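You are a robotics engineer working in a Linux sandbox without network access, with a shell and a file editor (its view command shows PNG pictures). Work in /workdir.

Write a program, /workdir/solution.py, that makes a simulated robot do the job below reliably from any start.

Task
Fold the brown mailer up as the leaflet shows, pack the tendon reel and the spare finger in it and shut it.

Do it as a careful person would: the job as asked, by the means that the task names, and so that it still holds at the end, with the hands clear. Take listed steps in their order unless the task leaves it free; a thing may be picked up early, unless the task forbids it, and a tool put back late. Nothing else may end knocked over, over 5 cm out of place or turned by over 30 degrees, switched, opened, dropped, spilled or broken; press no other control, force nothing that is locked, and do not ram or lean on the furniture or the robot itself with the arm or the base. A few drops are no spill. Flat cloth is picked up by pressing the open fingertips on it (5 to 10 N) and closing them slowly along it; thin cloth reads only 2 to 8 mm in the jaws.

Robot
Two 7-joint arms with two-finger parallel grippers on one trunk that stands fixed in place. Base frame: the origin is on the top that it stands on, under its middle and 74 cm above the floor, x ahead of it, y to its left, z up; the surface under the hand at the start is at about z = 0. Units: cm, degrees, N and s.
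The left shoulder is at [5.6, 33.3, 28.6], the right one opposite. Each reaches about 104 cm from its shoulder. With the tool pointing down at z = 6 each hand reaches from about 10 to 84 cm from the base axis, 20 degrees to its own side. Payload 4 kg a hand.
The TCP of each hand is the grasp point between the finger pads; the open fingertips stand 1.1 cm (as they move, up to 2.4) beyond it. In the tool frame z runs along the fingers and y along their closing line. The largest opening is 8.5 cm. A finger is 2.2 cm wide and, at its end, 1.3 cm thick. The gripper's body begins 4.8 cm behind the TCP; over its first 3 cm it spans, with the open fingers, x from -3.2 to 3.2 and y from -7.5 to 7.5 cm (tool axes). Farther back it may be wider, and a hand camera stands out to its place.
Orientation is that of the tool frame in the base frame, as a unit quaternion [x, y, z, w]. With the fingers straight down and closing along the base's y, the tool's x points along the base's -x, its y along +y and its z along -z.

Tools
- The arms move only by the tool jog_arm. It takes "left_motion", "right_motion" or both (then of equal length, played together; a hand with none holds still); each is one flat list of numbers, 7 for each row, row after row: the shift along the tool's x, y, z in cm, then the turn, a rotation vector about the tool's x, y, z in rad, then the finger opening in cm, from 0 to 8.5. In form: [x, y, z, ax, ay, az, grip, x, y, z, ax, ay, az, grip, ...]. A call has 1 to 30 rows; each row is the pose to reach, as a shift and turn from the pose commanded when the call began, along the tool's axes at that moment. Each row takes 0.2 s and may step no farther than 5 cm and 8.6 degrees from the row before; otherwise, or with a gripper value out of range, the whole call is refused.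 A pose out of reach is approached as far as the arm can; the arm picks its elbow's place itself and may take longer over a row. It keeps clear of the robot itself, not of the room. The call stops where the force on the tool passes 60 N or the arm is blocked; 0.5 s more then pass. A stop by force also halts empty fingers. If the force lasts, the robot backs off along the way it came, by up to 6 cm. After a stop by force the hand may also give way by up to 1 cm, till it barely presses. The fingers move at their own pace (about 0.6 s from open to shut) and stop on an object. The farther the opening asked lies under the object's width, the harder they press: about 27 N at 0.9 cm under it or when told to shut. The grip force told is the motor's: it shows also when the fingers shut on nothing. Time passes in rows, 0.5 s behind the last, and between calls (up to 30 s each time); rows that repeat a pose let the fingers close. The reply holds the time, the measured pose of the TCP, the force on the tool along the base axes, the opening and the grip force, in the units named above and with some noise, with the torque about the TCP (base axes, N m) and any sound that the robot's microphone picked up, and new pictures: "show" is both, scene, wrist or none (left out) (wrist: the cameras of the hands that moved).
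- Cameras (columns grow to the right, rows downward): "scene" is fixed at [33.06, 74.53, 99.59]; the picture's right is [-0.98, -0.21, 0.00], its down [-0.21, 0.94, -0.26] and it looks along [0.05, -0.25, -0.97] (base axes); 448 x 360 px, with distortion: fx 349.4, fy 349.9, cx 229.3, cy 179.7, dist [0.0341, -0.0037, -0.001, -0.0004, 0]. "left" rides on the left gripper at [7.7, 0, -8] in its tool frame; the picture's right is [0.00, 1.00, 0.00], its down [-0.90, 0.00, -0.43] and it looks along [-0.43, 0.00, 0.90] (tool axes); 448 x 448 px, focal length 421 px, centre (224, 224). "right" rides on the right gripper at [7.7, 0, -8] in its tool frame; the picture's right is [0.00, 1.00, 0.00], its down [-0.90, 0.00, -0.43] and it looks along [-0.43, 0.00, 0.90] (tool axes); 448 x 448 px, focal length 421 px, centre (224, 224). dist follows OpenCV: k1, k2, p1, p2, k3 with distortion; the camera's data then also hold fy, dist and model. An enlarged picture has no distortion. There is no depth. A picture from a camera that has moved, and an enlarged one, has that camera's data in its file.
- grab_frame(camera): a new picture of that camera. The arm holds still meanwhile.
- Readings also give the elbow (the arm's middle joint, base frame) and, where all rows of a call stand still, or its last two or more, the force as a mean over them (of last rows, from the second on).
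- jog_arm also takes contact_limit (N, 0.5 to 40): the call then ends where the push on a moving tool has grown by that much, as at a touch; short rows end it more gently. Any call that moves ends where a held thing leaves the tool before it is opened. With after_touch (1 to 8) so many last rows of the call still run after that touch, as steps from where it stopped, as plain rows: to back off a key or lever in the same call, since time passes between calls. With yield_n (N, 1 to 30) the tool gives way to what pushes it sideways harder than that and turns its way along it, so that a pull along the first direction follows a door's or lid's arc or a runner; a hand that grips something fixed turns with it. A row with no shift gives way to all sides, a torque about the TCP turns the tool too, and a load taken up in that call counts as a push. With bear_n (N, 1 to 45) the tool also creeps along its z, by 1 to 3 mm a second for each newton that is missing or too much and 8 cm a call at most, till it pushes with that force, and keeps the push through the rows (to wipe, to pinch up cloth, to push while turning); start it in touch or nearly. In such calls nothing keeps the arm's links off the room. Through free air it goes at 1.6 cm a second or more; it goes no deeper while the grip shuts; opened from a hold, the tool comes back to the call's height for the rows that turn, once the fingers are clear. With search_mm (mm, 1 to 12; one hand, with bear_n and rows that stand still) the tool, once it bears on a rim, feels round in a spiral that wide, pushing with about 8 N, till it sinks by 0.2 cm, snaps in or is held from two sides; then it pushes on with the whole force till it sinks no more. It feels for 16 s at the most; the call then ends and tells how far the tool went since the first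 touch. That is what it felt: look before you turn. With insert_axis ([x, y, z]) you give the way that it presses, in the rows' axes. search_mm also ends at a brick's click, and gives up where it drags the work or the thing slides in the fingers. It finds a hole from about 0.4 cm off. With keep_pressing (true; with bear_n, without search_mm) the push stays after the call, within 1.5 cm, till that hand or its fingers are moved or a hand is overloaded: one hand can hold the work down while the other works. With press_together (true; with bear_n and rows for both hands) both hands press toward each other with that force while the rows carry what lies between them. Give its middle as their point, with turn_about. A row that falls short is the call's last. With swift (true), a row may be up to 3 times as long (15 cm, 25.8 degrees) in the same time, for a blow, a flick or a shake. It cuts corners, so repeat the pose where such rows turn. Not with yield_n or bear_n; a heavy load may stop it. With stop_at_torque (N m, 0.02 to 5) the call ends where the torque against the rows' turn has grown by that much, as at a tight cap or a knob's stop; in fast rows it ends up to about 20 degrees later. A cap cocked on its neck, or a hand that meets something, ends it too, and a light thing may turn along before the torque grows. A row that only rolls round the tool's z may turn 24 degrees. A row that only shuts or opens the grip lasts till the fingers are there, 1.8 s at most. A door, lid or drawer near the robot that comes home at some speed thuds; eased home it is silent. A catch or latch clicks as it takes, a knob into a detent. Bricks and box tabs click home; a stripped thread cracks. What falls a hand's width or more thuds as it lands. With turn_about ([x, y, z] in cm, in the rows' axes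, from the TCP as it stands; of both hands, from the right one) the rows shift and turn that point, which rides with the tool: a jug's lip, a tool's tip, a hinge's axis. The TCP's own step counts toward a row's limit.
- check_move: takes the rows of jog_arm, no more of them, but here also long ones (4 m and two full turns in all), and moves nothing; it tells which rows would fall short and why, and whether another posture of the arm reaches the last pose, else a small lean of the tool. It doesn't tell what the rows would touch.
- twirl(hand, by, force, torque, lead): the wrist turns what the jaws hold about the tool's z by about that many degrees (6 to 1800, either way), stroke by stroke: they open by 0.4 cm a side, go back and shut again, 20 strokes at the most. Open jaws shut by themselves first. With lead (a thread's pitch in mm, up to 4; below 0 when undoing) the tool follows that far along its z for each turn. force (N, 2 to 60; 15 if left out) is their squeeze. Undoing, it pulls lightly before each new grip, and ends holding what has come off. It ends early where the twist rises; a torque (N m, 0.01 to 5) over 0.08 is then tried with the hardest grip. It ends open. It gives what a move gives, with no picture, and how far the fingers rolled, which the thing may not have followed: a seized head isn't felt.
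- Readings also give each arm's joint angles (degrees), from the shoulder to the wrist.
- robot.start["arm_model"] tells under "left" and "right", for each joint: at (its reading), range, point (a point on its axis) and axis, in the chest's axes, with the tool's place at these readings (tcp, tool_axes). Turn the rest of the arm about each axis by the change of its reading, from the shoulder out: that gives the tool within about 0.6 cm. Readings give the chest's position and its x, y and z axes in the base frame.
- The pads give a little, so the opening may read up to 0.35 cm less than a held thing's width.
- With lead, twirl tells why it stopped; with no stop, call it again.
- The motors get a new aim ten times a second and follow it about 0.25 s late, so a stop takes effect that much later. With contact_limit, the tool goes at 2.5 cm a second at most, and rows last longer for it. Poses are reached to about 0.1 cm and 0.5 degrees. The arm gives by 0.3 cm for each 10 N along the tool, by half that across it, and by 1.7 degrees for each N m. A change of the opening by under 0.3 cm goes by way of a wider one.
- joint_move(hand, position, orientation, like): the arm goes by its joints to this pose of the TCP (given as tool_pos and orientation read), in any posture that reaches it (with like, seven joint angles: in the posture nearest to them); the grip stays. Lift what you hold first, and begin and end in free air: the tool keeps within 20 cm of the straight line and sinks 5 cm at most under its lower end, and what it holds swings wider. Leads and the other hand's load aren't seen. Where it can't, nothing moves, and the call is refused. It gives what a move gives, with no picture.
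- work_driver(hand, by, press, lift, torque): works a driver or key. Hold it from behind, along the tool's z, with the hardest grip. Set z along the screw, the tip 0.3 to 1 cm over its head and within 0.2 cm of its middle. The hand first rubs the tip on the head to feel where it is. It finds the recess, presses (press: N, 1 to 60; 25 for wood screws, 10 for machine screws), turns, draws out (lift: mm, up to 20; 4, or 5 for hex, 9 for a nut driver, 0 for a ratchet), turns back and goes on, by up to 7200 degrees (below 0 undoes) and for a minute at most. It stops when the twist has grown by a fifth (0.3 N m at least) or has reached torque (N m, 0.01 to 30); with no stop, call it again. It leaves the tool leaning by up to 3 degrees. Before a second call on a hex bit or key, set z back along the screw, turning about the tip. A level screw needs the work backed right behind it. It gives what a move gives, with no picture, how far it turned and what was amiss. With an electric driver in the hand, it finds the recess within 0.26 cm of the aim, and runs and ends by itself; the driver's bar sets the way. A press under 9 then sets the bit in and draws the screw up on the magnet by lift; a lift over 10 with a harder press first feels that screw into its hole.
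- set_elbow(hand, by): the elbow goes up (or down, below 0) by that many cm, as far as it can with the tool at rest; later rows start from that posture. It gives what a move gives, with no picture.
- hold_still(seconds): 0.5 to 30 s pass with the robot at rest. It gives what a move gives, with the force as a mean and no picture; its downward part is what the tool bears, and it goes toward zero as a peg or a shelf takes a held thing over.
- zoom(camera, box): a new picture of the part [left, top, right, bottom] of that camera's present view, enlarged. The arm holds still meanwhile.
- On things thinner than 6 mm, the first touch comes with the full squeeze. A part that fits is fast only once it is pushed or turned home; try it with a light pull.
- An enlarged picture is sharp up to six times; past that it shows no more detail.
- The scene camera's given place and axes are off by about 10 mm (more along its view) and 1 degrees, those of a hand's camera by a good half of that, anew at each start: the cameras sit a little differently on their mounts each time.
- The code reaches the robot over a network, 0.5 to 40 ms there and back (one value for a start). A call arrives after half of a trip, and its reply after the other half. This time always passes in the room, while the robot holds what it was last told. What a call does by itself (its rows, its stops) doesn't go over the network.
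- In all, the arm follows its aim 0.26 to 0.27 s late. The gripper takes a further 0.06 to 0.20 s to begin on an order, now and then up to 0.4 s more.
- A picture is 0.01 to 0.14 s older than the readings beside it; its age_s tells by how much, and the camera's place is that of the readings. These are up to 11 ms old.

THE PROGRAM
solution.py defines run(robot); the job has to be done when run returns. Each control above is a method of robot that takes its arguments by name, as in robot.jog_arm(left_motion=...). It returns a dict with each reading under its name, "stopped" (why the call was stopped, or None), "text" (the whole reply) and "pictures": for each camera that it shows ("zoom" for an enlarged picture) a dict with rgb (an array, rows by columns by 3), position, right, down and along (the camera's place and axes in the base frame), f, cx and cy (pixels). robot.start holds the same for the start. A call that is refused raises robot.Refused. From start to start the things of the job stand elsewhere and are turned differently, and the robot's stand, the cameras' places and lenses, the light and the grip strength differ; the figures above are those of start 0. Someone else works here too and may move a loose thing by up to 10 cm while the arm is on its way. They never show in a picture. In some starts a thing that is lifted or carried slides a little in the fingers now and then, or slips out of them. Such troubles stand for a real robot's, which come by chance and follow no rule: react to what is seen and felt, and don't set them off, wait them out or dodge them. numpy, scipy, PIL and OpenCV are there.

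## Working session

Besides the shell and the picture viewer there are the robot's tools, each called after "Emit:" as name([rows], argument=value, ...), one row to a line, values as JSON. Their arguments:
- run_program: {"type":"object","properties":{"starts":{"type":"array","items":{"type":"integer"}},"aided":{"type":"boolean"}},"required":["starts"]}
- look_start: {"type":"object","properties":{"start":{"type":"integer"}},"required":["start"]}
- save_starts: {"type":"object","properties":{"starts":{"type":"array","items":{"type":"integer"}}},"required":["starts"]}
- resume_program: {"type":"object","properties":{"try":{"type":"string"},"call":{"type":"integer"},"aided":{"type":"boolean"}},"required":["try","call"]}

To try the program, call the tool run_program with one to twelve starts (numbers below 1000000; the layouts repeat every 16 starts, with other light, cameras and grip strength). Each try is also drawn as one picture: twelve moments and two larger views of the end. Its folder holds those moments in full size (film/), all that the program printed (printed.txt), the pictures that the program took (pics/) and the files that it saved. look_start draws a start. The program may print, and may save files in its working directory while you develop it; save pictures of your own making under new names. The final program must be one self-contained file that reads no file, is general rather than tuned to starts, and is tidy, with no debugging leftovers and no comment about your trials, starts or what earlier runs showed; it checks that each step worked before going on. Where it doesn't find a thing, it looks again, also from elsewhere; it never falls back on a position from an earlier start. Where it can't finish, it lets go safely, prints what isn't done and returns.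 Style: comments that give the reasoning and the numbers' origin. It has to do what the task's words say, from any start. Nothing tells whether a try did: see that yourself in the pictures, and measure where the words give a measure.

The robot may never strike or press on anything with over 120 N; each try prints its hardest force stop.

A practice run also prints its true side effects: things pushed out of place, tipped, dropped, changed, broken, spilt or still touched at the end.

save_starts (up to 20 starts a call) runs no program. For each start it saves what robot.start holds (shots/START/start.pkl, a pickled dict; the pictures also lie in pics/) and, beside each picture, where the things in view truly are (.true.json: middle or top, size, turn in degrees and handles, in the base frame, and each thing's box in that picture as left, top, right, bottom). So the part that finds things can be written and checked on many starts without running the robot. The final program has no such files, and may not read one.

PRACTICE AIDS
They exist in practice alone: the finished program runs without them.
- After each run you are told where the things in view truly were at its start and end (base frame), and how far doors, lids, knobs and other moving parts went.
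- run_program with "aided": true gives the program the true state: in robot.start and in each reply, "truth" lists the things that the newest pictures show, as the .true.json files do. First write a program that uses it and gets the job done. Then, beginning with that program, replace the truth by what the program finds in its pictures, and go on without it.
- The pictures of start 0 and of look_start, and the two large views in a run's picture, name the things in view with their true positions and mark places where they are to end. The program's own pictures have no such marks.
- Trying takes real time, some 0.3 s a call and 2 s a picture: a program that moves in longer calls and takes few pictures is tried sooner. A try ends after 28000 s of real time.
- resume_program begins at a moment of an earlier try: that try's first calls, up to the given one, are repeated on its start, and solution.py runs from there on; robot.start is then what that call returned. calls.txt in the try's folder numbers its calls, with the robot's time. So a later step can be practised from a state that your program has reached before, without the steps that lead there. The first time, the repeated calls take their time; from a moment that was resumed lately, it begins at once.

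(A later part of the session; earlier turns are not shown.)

```bash
cd /workdir && wc -l src/*.py dev/*.py && cat src/a_core.py
```

```text
  285 src/a_core.py
  366 src/b_strokes.py
  287 src/c_plan.py
   72 src/d_arms.py
  180 src/g_job.py
   54 dev/aid.py
   20 dev/diag.py
   19 dev/e1.py
   19 dev/e2.py
   35 dev/e3.py
   12 dev/e4.py
   23 dev/e5.py
   16 dev/e6.py
   20 dev/gm.py
   11 dev/kin.py
    7 dev/lay.py
  122 dev/lib0.py
    8 dev/m1.py
   23 dev/off.py
   13 dev/rect.py
    8 dev/tables.py
 1600 total
"""Fold the brown mailer as its leaflet shows, pack the reel and the spare finger, and shut it.

One hand holds the card while the other bends one crease at a time.  Every bend is a stroke
written in the mailer's own frame; a small planner picks the hand, its lean and the hold, and
slides the card to a better place on the table when nothing fits where it lies.
Units: cm, degrees, N, s.
"""
import functools
import itertools
from collections import namedtuple

import cv2
import numpy as np
from scipy import ndimage, optimize, sparse
from scipy.sparse.csgraph import dijkstra
from scipy.spatial.transform import Rotation

X, Y, Z = np.eye(3)
HANDS = ('left', 'right')
OTHER = {'left': 'right', 'right': 'left'}
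SIGN = {'left': -1, 'right': 1}          # of the mailer's sides, along its own X


class Trouble(Exception):
    """A step cannot be done or did not work."""


# ---------------------------------------------------------------------------- small geometry

def norm(v):
    return np.sqrt((np.asarray(v) ** 2).sum(-1))


def unit(v):
    return np.asarray(v, float) / norm(v)[..., None]


def rot(axis, degrees):
    """Rotation matrices about one axis; degrees may be an array."""
    x, y, z = unit(axis)
    cross = np.array([[0, -z, y], [z, 0, -x], [-y, x, 0]])
    a = np.radians(degrees)[..., None, None]
    return np.eye(3) + np.sin(a) * cross + (1 - np.cos(a)) * (cross @ cross)


def apply(R, v):
    return (R @ np.asarray(v, float)[..., None])[..., 0]


def rotvec(R):
    return Rotation.from_matrix(R).as_rotvec()


def wrap(degrees):
    return (np.asarray(degrees) + 180) % 360 - 180


def heading(v):
    return np.degrees(np.arctan2(v[..., 1], v[..., 0]))


def ramp(x, start, end):
    """0 before start, 1 after end, linear between."""
    return float(np.clip((x - start) / (end - start), 0, 1))


def upright(yaw):
    """The tool pointing straight down, its x (the camera's side) towards this heading."""
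    return rot(Z, yaw) @ np.diag([1., -1., -1.])


def leaned(R, towards, degrees):
    """The tool R with its wrist leaned towards a level direction."""
    return rot((-towards[1], towards[0], 0), degrees) @ R


def to_world(site, points):
    """Mailer frame to base frame; a site is the mailer's (x, y, yaw)."""
    return np.asarray(points, float) @ rot(Z, site[2]).T + [site[0], site[1], 0]


# ---------------------------------------------------------------------------- the card
# Mailer frame: origin under the middle of the base, +Y towards the lid, +X to its right.
# The outline and the creases were measured in rectified close-ups of the flat blank.

CARD = 0.24                               # thickness; the creases lie at half of it
HALF_X, HALF_Y, HEIGHT = 8.7, 5.1, 6.05   # creases round the base, and the walls' height
LID, TUCK, WING_X, EAR_X = 10.0, 5.5, 7.75, 8.4
SIDE_END = 21.25                          # free edge of an inner wall in the flat blank
Panel = namedtuple('Panel', 'parent crease out outline')   # out: from the crease, when flat


def _panels():
    def both(half):
        return np.array(half + [(-x, y) for x, y in half[::-1]])

    panels = {
        'base': Panel(None, 0, Y, both([(8.7, -5.1), (8.7, 5.1)])),
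        'front wall': Panel('base', 5.1, -Y, both([(8.4, -11.15), (8.4, -5.1)])),
        'back wall': Panel('base', 5.1, Y, both([(8.4, 5.1), (8.4, 11.15)])),
        'lid': Panel('back wall', 11.15, Y, both([(7.75, 11.15), (7.75, 21.15)])),
        'tuck flap': Panel('lid', 21.15, Y, both([(7.3, 21.15), (7.3, 24.4), (6.65, 26.0), (5.0, 26.65)])),
    }
    ear = np.array([(8.4, 5.4), (13.15, 5.4), (13.15, 9.4), (10.7, 10.9), (8.4, 11.0)])
    wing = np.array([(7.75, 11.4), (8.6, 11.5), (10.7, 12.9), (13.0, 15.6), (13.0, 18.8), (7.75, 20.6)])
    for side, s in SIGN.items():
        for name, parent, crease, outline in (
                ('front ear', 'front wall', EAR_X, ear * [1, -1]),
                ('back ear', 'back wall', EAR_X, ear),
                ('lid wing', 'lid', WING_X, wing),
                ('outer wall', 'base', 8.7, [(8.7, -5.2), (14.75, -5.2), (14.75, 5.2), (8.7, 5.2)]),
                ('wall top', f'{side} outer wall', 14.75, [(14.75, -4.9), (15.35, -4.9), (15.35, 4.9), (14.75, 4.9)]),
                ('inner wall', f'{side} wall top', 15.35, [(15.35, -4.85), (21.25, -4.65), (21.25, 4.65), (15.35, 4.85)])):
            panels[f'{side} {name}'] = Panel(parent, crease, s * X, np.array(outline) * [s, 1])
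    return panels


PANELS = _panels()


def along_outline(outline, spacing):
    """Points round a closed polygon, about so far apart."""
    ends = np.roll(outline, -1, 0)
    return np.concatenate([np.linspace(a, b, int(np.ceil(norm(b - a) / spacing)), endpoint=False)
                           for a, b in zip(outline, ends)])


def within(outline, points, margin=0.):
    contour = outline.astype('f4')
    return np.array([cv2.pointPolygonTest(contour, (float(x), float(y)), True) > margin for x, y in points], bool)


def _dots(outline):
    """Rim and face of a panel as points, closer together than the hand's thinnest link (1.3)."""
    low, high = outline.min(0), outline.max(0)
    grid = np.mgrid[low[0]:high[0]:1.1, low[1]:high[1]:1.1].reshape(2, -1).T
    return np.concatenate([along_outline(outline, 0.8), grid[within(outline, grid, 0.4)]])


DOTS = {name: _dots(panel.outline) for name, panel in PANELS.items()}


@functools.lru_cache(maxsize=4096)
def _hinge(name, degrees):
    out, crease = PANELS[name].out, PANELS[name].crease
    turn = rot(np.cross(out, Z), degrees)
    pivot = out * crease + Z * CARD / 2
    return turn, pivot - turn @ pivot


def placement(name, folds):
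    """(R, t) that take a panel from the flat blank to where these fold angles put it."""
    R, t = np.eye(3), np.zeros(3)
    while name != 'base':
        if folds.get(name):
            turn, shift = _hinge(name, float(folds[name]))
            R, t = turn @ R, turn @ t + shift
        name = PANELS[name].parent
    return R, t


def on_panel(name, flat, folds, level=CARD / 2):
    """Where points of the flat blank are; level 0 is the outer face and CARD the inner one."""
    R, t = placement(name, folds)
    flat = np.asarray(flat, float)
    return flat @ R[:, :2].T + R[:, 2] * level + t


def raised_dots(folds, names=PANELS):
    """Points of the card that stand above the table, in the mailer frame."""
    dots = np.concatenate([on_panel(name, DOTS[name], folds) for name in names])
    return np.concatenate([dots[dots[:, 2] > 0.5], [[0, 0, -99]]])


# ---------------------------------------------------------------------------- hand and arm
# Sizes in the tool frame, from side views of the gripper and from touching the table with it.

PAD_X, PAD_Y = 1.1, 0.72                  # half width and thickness of a fingertip
OPEN = 8.5
Pose = namedtuple('Pose', 'p R grip')


def tip_z(grip):
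    """How far the fingertips stand beyond the TCP; they swing back as they open."""
    return np.interp(grip, [0, 2, 4, 6, 8.5], [2.4, 2.43, 2.25, 1.87, 1.09])


@functools.lru_cache(maxsize=256)
def hand_boxes(grip):
    """The hand as boxes (x0, x1, |y|0, |y|1, z0, z1); the first two are the finger's end."""
    t, h = tip_z(grip), grip / 2
    return np.array([
        (-1.1, 1.1, h, h + 0.72, t - 3.7, t),                    # pad
        (-0.8, 0.8, h + 0.6, h + 1.4, t - 3.6, t - 0.55),        # back of the finger
        (-1.95, 1.95, h + 0.1, h + 1.7, t - 4.8, t - 3.3),       # its joint
        (-0.8, 0.8, h + 1.4, h + 3.1, t - 5.7, t - 4.1),         # its lever
        (-1.95, 1.95, h * 0.7, h + 1.3, -6.5, t - 4.6),          # inner link
        (-1.3, 1.3, 6.0, 7.45, -6.5, -2.9),                      # outer link: stays out when shut
        (-1.95, 1.95, -1, 2.8, -6.5, -4.8),                      # palm
        (-1.95, 1.95, -1, 7.0, -9.7, -6.3),
        (-5.3, 0, -1, 1.6, -12.5, -8.3),                         # plug
        (-4.0, 4.0, -1, 4.0, -31, -9.5),                         # body and wrist
        (4.0, 10.6, -1, 1.6, -13, -8.0),                         # hand camera
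        (3.0, 8.4, -1, 4.9, -17.5, -13.8)])                      # the wrist's own camera housing


def hand_gap(pose, dots, parts=slice(None)):
    """Least distance, axis by axis, from some parts of the hand to a set of points."""
    q = ((dots - pose.p) @ pose.R).astype('f4')
    q[:, 1] = abs(q[:, 1])
    q = q[(abs(q[:, 0] - 2.6) < 11) & (q[:, 1] < 10.5) & (q[:, 2] < 5.5)].T[:, :, None]
    if not q.size:
        return 3.
    b = hand_boxes(pose.grip)[parts].T.astype('f4')
    return min(3., float(np.maximum(b[0::2, None] - q, q - b[1::2, None]).max(0).min()))


def lowest_link(pose):
    """Height of the hand's lowest point other than the fingers' ends."""
    b = hand_boxes(pose.grip)[2:]
    x, y, z = pose.R[2]
    return pose.p[2] + ((b[:, :2] * x).min(1) - b[:, 3] * abs(y) + (b[:, 4:] * z).min(1)).min()


# The same hand as balls (x, y, z, radius) for the rougher tests against the room and the other arm.
BALLS = np.array([(0, s * y, z, r) for s in (1, -1)
                  for y, z, r in ((0.6, 1.0, 1.3), (1.2, -2.0, 2.2), (6.7, -4.0, 1.5), (5.8, -7.6, 2.4))]
                 + [(0, 0, -7, 3.4), (-0.6, 0, -11.5, 5.0), (8.5, 0, -10.2, 2.6), (6, 2.6, -15.6, 2.9),
                    (6, -2.6, -15.6, 2.9), (0, 0, -18, 4.5), (0, 0, -24.5, 4.9), (0, 0, -31, 6.0)])
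BALL_SPREAD = np.zeros((len(BALLS), 3))
BALL_SPREAD[[0, 1, 4, 5], 1] = 0.5, 0.5, -0.5, -0.5             # the fingers' balls move with the opening
LINK_RADII = np.array([5.3] * 10)
ARM_RADII = np.concatenate([BALLS[:, 3], LINK_RADII])

# The arm, from robot.start['arm_model']: shoulder, upper arm, forearm, wrist centre to TCP.
SHOULDER = {'left': np.array([6, 33, 28.58]), 'right': np.array([6, -33, 28.58])}
UPPER_ARM, FOREARM, WRIST = 42.08, 31.43, 30.95


def hand_balls(p, R, grip):
    local = BALLS[:, :3] + np.asarray(grip)[..., None, None] * BALL_SPREAD
    return p[..., None, :] + local @ np.swapaxes(R, -1, -2)


def posture(hand, p, R):
    """Elbow, wrist and ease of the arm with its elbow up, as the robot carries it.

    Ease is the least margin to a joint's limit, in cm or in steps of 3 to 5 degrees; it is
    negative where the pose should not be asked for.
    """
    axis = R[..., 2]
    wrist = p - WRIST * axis
    span = norm(wrist - SHOULDER[hand])
    towards = (wrist - SHOULDER[hand]) / span[..., None]
    level = norm(towards[..., :2]) + 1e-9
    cosine = np.clip((UPPER_ARM ** 2 + span ** 2 - FOREARM ** 2) / (2 * UPPER_ARM * span), -1, 1)
    up = (Z - towards * towards[..., 2:]) / level[..., None]
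    elbow = SHOULDER[hand] + UPPER_ARM * (towards * cosine[..., None] + up * np.sqrt(1 - cosine ** 2)[..., None])
    fore = np.einsum('...i,...ij->...j', unit(wrist - elbow), R)     # the forearm in tool axes
    bend = np.degrees(np.arccos(np.clip(fore[..., 2], -1, 1)))       # joint 6
    roll = heading(fore)                                             # joint 7
    sideways = (towards[..., 0] * axis[..., 1] - towards[..., 1] * axis[..., 0]) / level
    under = (unit(wrist - elbow) * up).sum(-1) * (axis * towards).sum(-1) \
        - (unit(wrist - elbow) * towards).sum(-1) * (axis * up).sum(-1)
    twist = np.degrees(np.arctan2(abs(sideways), under))             # joint 5
    ease = np.minimum.reduce([71.5 - span, span - 25.5, span * level - 12,
                              (113 - bend) / 3, (bend - 14) / 3, (160 - abs(roll)) / 4, (110 - twist) / 5,
                              (165 - abs(heading(towards))) / 5])
    return elbow, wrist, ease


def arm_balls(hand, p, R, grip, elbow=None):
    """Centres of the balls of hand, forearm and upper arm (ARM_RADII), and the arm's ease."""
    usual, wrist, ease = posture(hand, p, R)
    elbow = (usual if elbow is None else elbow)[..., None, :]
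    fore = elbow + (wrist[..., None, :] - elbow) * np.linspace(0, 0.8, 5)[:, None]
    upper = SHOULDER[hand] + (elbow - SHOULDER[hand]) * np.linspace(0.17, 0.83, 5)[:, None]
    return np.concatenate([hand_balls(p, R, grip), fore, upper], -2), ease


def balls_gap(a, a_radii, b, b_radii):
    """Least gap between two sets of balls; leading axes broadcast."""
    squared = (a ** 2).sum(-1)[..., :, None] + (b ** 2).sum(-1)[..., None, :] - 2 * a @ np.swapaxes(b, -1, -2)
    return (np.sqrt(np.maximum(squared, 0)) - a_radii[:, None] - b_radii).min((-1, -2))
```

```bash
cd /workdir && cat src/b_strokes.py
```

```text
# ---------------------------------------------------------------------------- holds
# The blank weighs a quarter of a newton, so the second hand has to hold it for every bend.
# Two fingertips set apart keep it from pivoting.

Hold = namedtuple('Hold', 'kind side pose hover')


def backed_off(pose, by):
    return pose._replace(p=pose.p - pose.R[:, 2] * by)


def press(kind, side, spot, yaw, lean, grip):
    """Both fingertips on a spot of the card; the tool leans about the line through them."""
    R = upright(yaw)
    R = leaned(R, R[:, 0], lean)
    tip = np.array(spot, float) + Z * PAD_X * abs(np.sin(np.radians(lean)))
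    pose = Pose(tip - R[:, 2] * tip_z(grip), R, grip)
    return Hold(kind, side, pose, pose._replace(p=pose.p + Z * 2.5 - R[:, 2] * 2.5))


def _holds():
    holds = []
    leans = (-38, -20, 0, 20, 35)
    # One tip on the base, behind the reach of the overbent front wall, yet far enough from the
    # back crease that lifting the wall (3 N) cannot prise the base up.
    for x, angle, turn, lean in itertools.product((-6.5, 0, 6.5), range(0, 181, 30), (-90, 90), leans):
        spot = np.array([x, 2.0, CARD]) + rot(Z, angle) @ X * 3.5
        if abs(spot[0]) <= 6.6:
            holds.append(press('base', None, spot, angle + turn, lean, 6.3))
    for side, s in SIGN.items():
        for yaw, lean in itertools.product(range(0, 360, 30), leans):
            grip = 5 + 1.8 * np.cos(np.radians(yaw)) ** 2        # the flap is wider than it is long
            holds.append(press('flap', side, (17.7 * s, 0, CARD), yaw, lean, grip))
        for yaw, lean in itertools.product((0, 180), (0, 15, 30, 45)):
            R = leaned(upright(yaw), s * X, lean)
            for x in (2.5, 4, 5.5):                               # beside the thumb notch
                pose = Pose(np.array([x * s, -HALF_Y, 3.0]) - R[:, 2] * tip_z(0), R, 3.6)
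                holds.append(Hold('pinch', side, pose, backed_off(pose, 7)))
        # On top of a finished side: the tips lie across its outer edge and leave the wing room to pass.
        for yaw, lean, y in itertools.product((0, 180), (18, 30, 42), (-1, -2)):
            R = leaned(upright(yaw), s * X, lean)
            slope = R[:, 0] * np.sign(R[0, 0]) * s
            tip = np.array([(HALF_X + CARD / 2) * s, y, HEIGHT + CARD]) + slope * (PAD_X - 0.5 / abs(slope[0]))
            pose = Pose(tip - R[:, 2] * tip_z(4), R, 4)
            holds.append(Hold('rim', side, pose, pose._replace(p=pose.p + Z * 1.5 + s * X * 2.5)))
    return holds


HOLDS = _holds()


# ---------------------------------------------------------------------------- strokes
# A crease gives elastically up to 13 degrees, yields at 1 N cm for each cm of its length, and
# when let go keeps 0.56 of the largest bend.  So a flap that is to stand near 90 degrees is
# bent to about 145.  A stroke is a list of (pose of the tool, fold angles meanwhile).

KEEPS = 0.56
TIP_CORNERS = np.array([(i * x, j * y, z) for i in (1, -1) for j in (1, -1)
                        for x, y, z in ((PAD_X, PAD_Y, 2.4), (0.8, 1.4, 1.85))])


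def low_corner(R, out, grip=0):
    """From the TCP to the lowest point of the fingertips' side that faces against `out`."""
    across = int(np.argmax(abs(out @ R[:, :2])))
    half = np.array([PAD_X, grip / 2 + PAD_Y])
    corner = -half * np.sign(R[2, :2].round(3))
    corner[across] = -half[across] * np.sign(out @ R[:, across])
    return R @ np.append(corner, tip_z(grip))


def pushing(name, flat, folds, R):
    """The shut fingers just touching the outer face of a panel at a point of it."""
    normal = -placement(name, folds)[0][:, 2]
    corners = TIP_CORNERS @ R.T
    height = corners @ normal
    weights = np.exp((height.min() - height) / 0.35)             # hands over smoothly between corners
    offset = weights @ corners / weights.sum()
    return Pose(on_panel(name, flat, folds, 0) - offset + normal * (offset @ normal - height.min()), R, 0)


def beside_edge(touching, out, folds):
    """The first three poses of a lift: over the table beside the edge, on it, and at the edge."""
    beside = touching._replace(p=touching.p + out * 1.3)
    return [(beside._replace(p=beside.p + Z * 3.5), folds), (beside, folds), (touching, folds)]


def wall_stroke(name, folds, x, camera, sideways, forward):
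    """Lift the front or the back wall by its free edge and overbend it.

    The pads grip card well (friction over 1.3), so a fingertip pressed against the edge takes it
    along an arc round the crease.  Once the wall is steep the finger slips down its face and
    pushes.  The back wall is led by the far end of the lid, whose own creases feel less torque.
    """
    front = name == 'front wall'
    out = PANELS[name].out
    length = HEIGHT if front else HEIGHT + LID + TUCK
    R = leaned(leaned(upright(camera), X, sideways), -out, forward)
    corner, crease = low_corner(R, out), out * HALF_Y + X * x + Z * 0.02
    furthest = 143 if front else 146                              # further, the ears are bent backwards

    def at(angle, lifting):
        along = out * np.cos(np.radians(angle)) + Z * np.sin(np.radians(angle))
        slip = ramp(angle, 55 + forward, 88 + forward) if lifting else 1
        preload = (0.6 if front else 0.4 + 0.3 * ramp(angle, 0, 30)) * (1 - slip)
        radius = length - preload - (0 if front else 10.5 * ramp(angle, 98 + forward, furthest - 4))
        steep = ramp(angle, 88 + forward, 100 + forward)
        point = crease + along * (radius - 1.4 * steep) + R[:, 2] * 1.4 * slip * (1 - steep)
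        return Pose(point - out * -0.12 * slip + Z * 0.15 * steep - corner, R, 0), {**folds, name: angle}

    touching = Pose(crease + out * length - corner, R, 0)
    step = 6 if front else 4
    up = [0, 0, 0, 0, 2, 5, 9, *np.arange(14, furthest, step), furthest]
    rest = {**folds, name: KEEPS * furthest}
    back = [at(angle, False)[0] for angle in np.arange(furthest - 8, 61, -8)]
    away = back[-1]._replace(p=back[-1].p + out * 1.0 + Z * 5)
    return (beside_edge(touching, out, folds) + [at(angle, True) for angle in up] + [at(furthest, True)] * 5
            + [(pose, {**folds, name: max(rest[name], furthest - 8 * k - 8)}) for k, pose in enumerate(back)]
            + [(away, rest)])


def flap_stroke(name, folds, yaw, outward, forward, twist, height=0):
    """Push an ear or a wing round its upright crease with the shut fingers.

    Ears are pushed low down, where the force has little leverage on their soft wall.  The path
    on a wing spirals inwards, so that friction takes the push off the lid's crease.
    """
    panel = PANELS[name]
    inward = Y if 'front' in name else -Y
    wing = 'wing' in name
    furthest = 158 if wing else 128
    R = leaned(leaned(upright(yaw), panel.out, outward), inward, forward)
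    axis = np.cross(panel.out, inward)

    rest = KEEPS * furthest

    def at(angle, pressing=True):
        radius = 4.3 - 0.8 * ramp(angle, 0, 60) if wing else 3.5
        flat = (panel.out[0] * (panel.crease + radius), 17.0 if wing else -inward[1] * (HALF_Y + height))
        now = {**folds, name: angle}
        if pressing and not wing:                                 # the wall gives a little under the push
            now[panel.parent] += 12 * np.cos(np.radians(angle))
        return pushing(name, flat, now, rot(axis, twist * angle) @ R), {**now, name: angle if pressing else max(angle, rest)}

    start = at(0, False)[0]
    start = start._replace(p=start.p - inward * 1.5)
    back = [at(angle, False) for angle in np.arange(furthest - 12, rest - 22, -12)]
    return ([(backed_off(start, 5), folds), (start, folds)]
            + [at(angle) for angle in [*range(0, furthest, 10)] + [furthest] * 5]
            + back + [(backed_off(back[-1][0], 6), back[-1][1])])


def side_stroke(side, folds, y, camera, lean):
    """Raise a side, roll its inner wall over the ears and squeeze until the tab clicks home.

    An outer wall cannot be overbent, so it is never let go.  The jaws are half open; the free
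    edge sits in the step on the back of the leading finger, which steers it up and over.  By then
    the other finger has come down outside the wall, and shutting the jaws finishes the fold.
    """
    s = SIGN[side]
    out = s * X
    outer, top, inner = (f'{side} {part}' for part in ('outer wall', 'wall top', 'inner wall'))
    R = leaned(upright(camera), Y, lean)
    grip = 5.4

    def state(raised, rolled):
        ears = {f'{side} {end} ear': max(folds[f'{side} {end} ear'], raised) for end in ('front', 'back')}
        return {**folds, **ears, outer: raised, top: rolled / 2, inner: rolled / 2}

    def leading(raised, rolled, preload):
        now = state(raised, rolled)
        reach = SIDE_END - preload - 1.3 * ramp(rolled, 50, 90)
        point = on_panel(inner, (s * reach, y), now, 0) + Z * (0.02 - 0.3 * ramp(raised, 10, 60) * ramp(rolled, 70, 45))
        return Pose(point - low_corner(R, out, grip), R, grip), now

    def straddling(opening, height, slack, rolled):
        corner = low_corner(R, out, opening)
        centre = HALF_X + CARD / 2 + slack - max(opening, 0.84) / 2
        return Pose(np.array([s * centre, y - corner[1], height - corner[2]]), R, opening), state(90, rolled)

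    touching = leading(0, 0, 0)[0]
    path = beside_edge(touching, out, folds) + [leading(0, 0, 0.35)] * 3
    path += [leading(a, 45 * np.sqrt(a / 90), 0.35 - 0.15 * a / 90) for a in (1.5, 4, 7, *range(10, 91, 5))]
    path += [leading(90, rolled, 0.2 * ramp(rolled, 70, 45)) for rolled in range(54, 91, 9)]
    path += [straddling(*row) for row in ((grip, 5.4, 0.6, 100), (grip, 4.4, 0.6, 112), (5.0, 3.6, 0.5, 122),
                                          (4.2, 3.2, 0.4, 132), (3.4, 3.0, 0.3, 143), (2.6, 3.0, 0.3, 154),
                                          (1.8, 3.0, 0.2, 166), (1.2, 3.0, 0.1, 174))]
    path += [straddling(0, 3.0, 0, 180)] * 5
    opened = straddling(3.0, 3.0, 1.08, 180)
    return path + [opened] * 3 + [(backed_off(opened[0], 7), opened[1])]


def tuck_stroke(folds, x, camera, sideways):
    """Bend the tuck flap by pressing on its top edge and leading that forward and down.

    The force then points at the lid's own crease, which stays unbent.
    """
    R = leaned(upright(camera), X, sideways)
    corner = low_corner(R, -Y)
    furthest = 140
    rest = KEEPS * furthest

    def at(angle, preload):
        now = {**folds, 'tuck flap': angle}
        on_edge = ramp(angle, 95, 75)                             # before that, mid-pad lies on the edge
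        flat = (x, 21.15 + TUCK - preload - PAD_X * (1 - on_edge))
        return Pose(on_panel('tuck flap', flat, now, CARD / 2 * ramp(angle, 30, 0)) + Y * PAD_X * on_edge - corner, R, 0), now

    touching = at(0, 0)[0]
    path = [(touching._replace(p=touching.p + Z * height), folds) for height in (4, 1.2, 0)]
    path += [at(0, 0.15)] * 2 + [at(a, 0.2 + 0.2 * ramp(a, 5, 20) * ramp(a, 80, 50)) for a in range(4, furthest, 8)]
    path += [at(furthest, 0)] * 5
    path += [(at(a, 0)[0], {**folds, 'tuck flap': max(a, rest)}) for a in range(furthest - 12, 85, -12)]
    return path + [(path[-1][0]._replace(p=path[-1][0].p + Z * 7), {**folds, 'tuck flap': rest})]


def shut_stroke(folds, x, camera, sideways):
    """Bring the lid down with one finger while the other keeps the tuck flap bent.

    The flap's edge only clears the front wall when it is bent past 107 degrees, more than it
    keeps by itself.  Lid and flap form a roof, and the jaws squeeze its two slopes.
    """
    R = leaned(upright(camera), X, sideways)

    def at(lid, tuck, reach, grip):
        """The rear fingertip's inner edge lies on the lid, `reach` from its crease."""
        now = {**folds, 'lid': lid, 'tuck flap': tuck}
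        corner = R @ [-PAD_X * np.sign(round(R[2, 0], 3)), 0, tip_z(grip)] + Y * grip / 2
        return Pose(on_panel('lid', (x, 11.15 + reach), now, 0) - corner, R, grip), now

    loose = folds['tuck flap']
    start = at(0, loose, 7.8, OPEN)[0]
    start = start._replace(p=start.p + Y * 1.3)
    path = [(start._replace(p=start.p + Z * 7), folds), (start, folds)]
    path += [at(lid, loose, 7.8, OPEN) for lid in range(0, 41, 8)] + [at(40, loose, 7.8, g) for g in (7.4, 6.3, 5.2, 5.2)]
    path += [at(*row, 5.2) for row in ((43, 90, 7.0), (46, 103, 6.2), (49, 114, 5.2), (52, 121, 4.4), (56, 122, 4.2),
                                       (60, 120, 4.4), (64, 118, 4.6), (68, 116, 4.8))]
    path += [at(68, 104, 4.8, g) for g in (6.3, 7.4, OPEN, OPEN)]
    path += [at(lid, 172 - lid if lid < 82 else 90, reach, OPEN) for lid, reach in ((73, 5), (78, 5.4), (83, 6), (87, 6.6), (90, 7))]
    shut = path[-1][1]
    return path + [path[-1]] * 4 + [(path[-1][0]._replace(p=path[-1][0].p + Z * 5), shut)]


# ---------------------------------------------------------------------------- steps

def some(items, count):
    """So many items spread evenly over a list, with both of its ends."""
    return [items[k] for k in np.linspace(0, len(items) - 1, count).round().astype(int)]


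def stacked(poses):
    return Pose(*(np.array(part, float) for part in zip(*poses)))


class Step:
    """One bend, with all the strokes and holds that keep clear of the card and of each other."""

    def __init__(self, kind, subject, folds, touched, make, choices, may_hold):
        self.kind, self.subject, self.before = kind, subject, folds
        self.touched, self.make, self.choices, self.may_hold = touched, make, list(choices), may_hold
        self.after = make(*self.choices[0])[-1][1]
        self.strokes = None

    def prepare(self):
        if self.strokes is not None:
            return self
        states = [folds for _, folds in self.make(*self.choices[0])]
        keys = sorted({0, 1, *some(range(2, len(states)), 14)})
        others = [name for name in PANELS if name not in self.touched]
        dots = {k: (raised_dots(states[k], self.touched), raised_dots(states[k], others)) for k in keys}
        self.strokes, room = [], []
        for choice in self.choices:
            stroke = [pose for pose, _ in self.make(*choice)]
            gap = 9
            for k in keys:
                # The links may graze the flap that is being pushed; it gives way.
                gap = min(gap, hand_gap(stroke[k], dots[k][0], slice(2, None)) + 0.6,
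                          hand_gap(stroke[k], dots[k][1]), lowest_link(stroke[k]) - CARD)
                if gap < 0.3:
                    break
            else:
                self.strokes.append(stroke)
                room.append(gap)
        self.stroke_room = np.array(room)
        self.keys = stacked([stacked(some(stroke, 9)) for stroke in self.strokes])

        swept = np.concatenate([part for k in keys for part in dots[k]])
        self.holds, room = [], []
        for hold in filter(self.may_hold, HOLDS):
            gripped = {'pinch': ['front wall'], 'rim': [f'{hold.side} {part}' for part in (
                'outer wall', 'wall top', 'inner wall', 'front ear', 'back ear')]}.get(hold.kind, [])
            rest = np.concatenate([raised_dots(states[k], set(PANELS) - set(gripped)) for k in keys]) if gripped else swept
            gap = min(hand_gap(hold.pose, swept, slice(2, None)), hand_gap(hold.pose, rest, slice(0, 2)) + 0.2,
                      hand_gap(hold.hover, np.concatenate(dots[0])), lowest_link(hold.pose) - CARD)
            if gap >= 0.3:
                self.holds.append(hold)
                room.append(gap)
        self.hold_room = np.array(room)
        self.hold_poses = stacked([hold.pose for hold in self.holds])
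        holder = hand_balls(*self.hold_poses)[:, None]
        self.apart = np.array([balls_gap(hand_balls(*stacked(some(stroke, 16))), BALLS[:, 3], holder, BALLS[:, 3]).min(1)
                               for stroke in self.strokes])
        return self


def wall_step(name, folds):
    front = name == 'front wall'
    choices = itertools.product((-5.5, -3, 3, 5.5) if front else (-3.5, 3.5), (-90, 90), (0, -14, 14, -28, 28), (0, 10, 20))
    touched = [name] if front else [name, 'lid', 'tuck flap']
    return Step('wall', name, folds, touched, lambda *choice: wall_stroke(name, folds, *choice), choices,
                lambda hold: hold.kind == ('base' if front else 'flap'))


def ear_step(side, end, folds):
    name = f'{side} {end} ear'
    choices = itertools.product(range(0, 360, 45), (0, 18, 36, 50), (0, -15, 15), (0, 0.35), (1.6, 2.6))
    return Step('ear', name, folds, [name], lambda *choice: flap_stroke(name, folds, *choice), choices,
                lambda hold: hold.kind == 'flap')


def side_step(side, folds):
    touched = [f'{side} {part}' for part in ('outer wall', 'wall top', 'inner wall', 'front ear', 'back ear')]
    choices = itertools.product((-2.2, 2.2), (-90, 90), (0, -12, 12, -24, -36))
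    return Step('side', side, folds, touched, lambda *choice: side_stroke(side, folds, *choice), choices,
                lambda hold: hold.kind == 'pinch')


def wing_step(side, folds):
    name = f'{side} lid wing'
    choices = itertools.product(range(0, 360, 45), (0, 20, 40), (0, 15, 30, 45), (0, 0.3, 0.6))
    return Step('wing', name, folds, [name], lambda *choice: flap_stroke(name, folds, *choice), choices,
                lambda hold: hold.kind in ('pinch', 'rim'))


def tuck_step(folds):
    choices = itertools.product((-3.5, 0, 3.5), (-90, 90), (0, -12, 12, -24, 24))
    return Step('tuck', 'tuck flap', folds, ['tuck flap'], lambda *choice: tuck_stroke(folds, *choice), choices,
                lambda hold: hold.kind in ('pinch', 'rim'))


def shut_step(folds):
    choices = itertools.product((-2.5, 0, 2.5), (0, 180), (0, -12, 12, -24, 24))
    return Step('shut', 'lid', folds, ['lid', 'tuck flap', 'front wall'], lambda *choice: shut_stroke(folds, *choice),
                choices, lambda hold: hold.kind == 'rim')


def leaflet_steps():
    """The bends in the leaflet's order; the packing comes before the first wing."""
    steps = []

    def add(make, *arguments):
        steps.append(make(*arguments, steps[-1].after if steps else {}))

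    add(wall_step, 'front wall')
    add(wall_step, 'back wall')
    for side, end in itertools.product(SIGN, ('back', 'front')):
        add(ear_step, side, end)
    for side in SIGN:
        add(side_step, side)
    steps[-1].after = {**steps[-1].after, 'front wall': 90, 'back wall': 90}   # the ears pull them upright
    for side in SIGN:
        add(wing_step, side)
    add(tuck_step)
    add(shut_step)
    return steps
```

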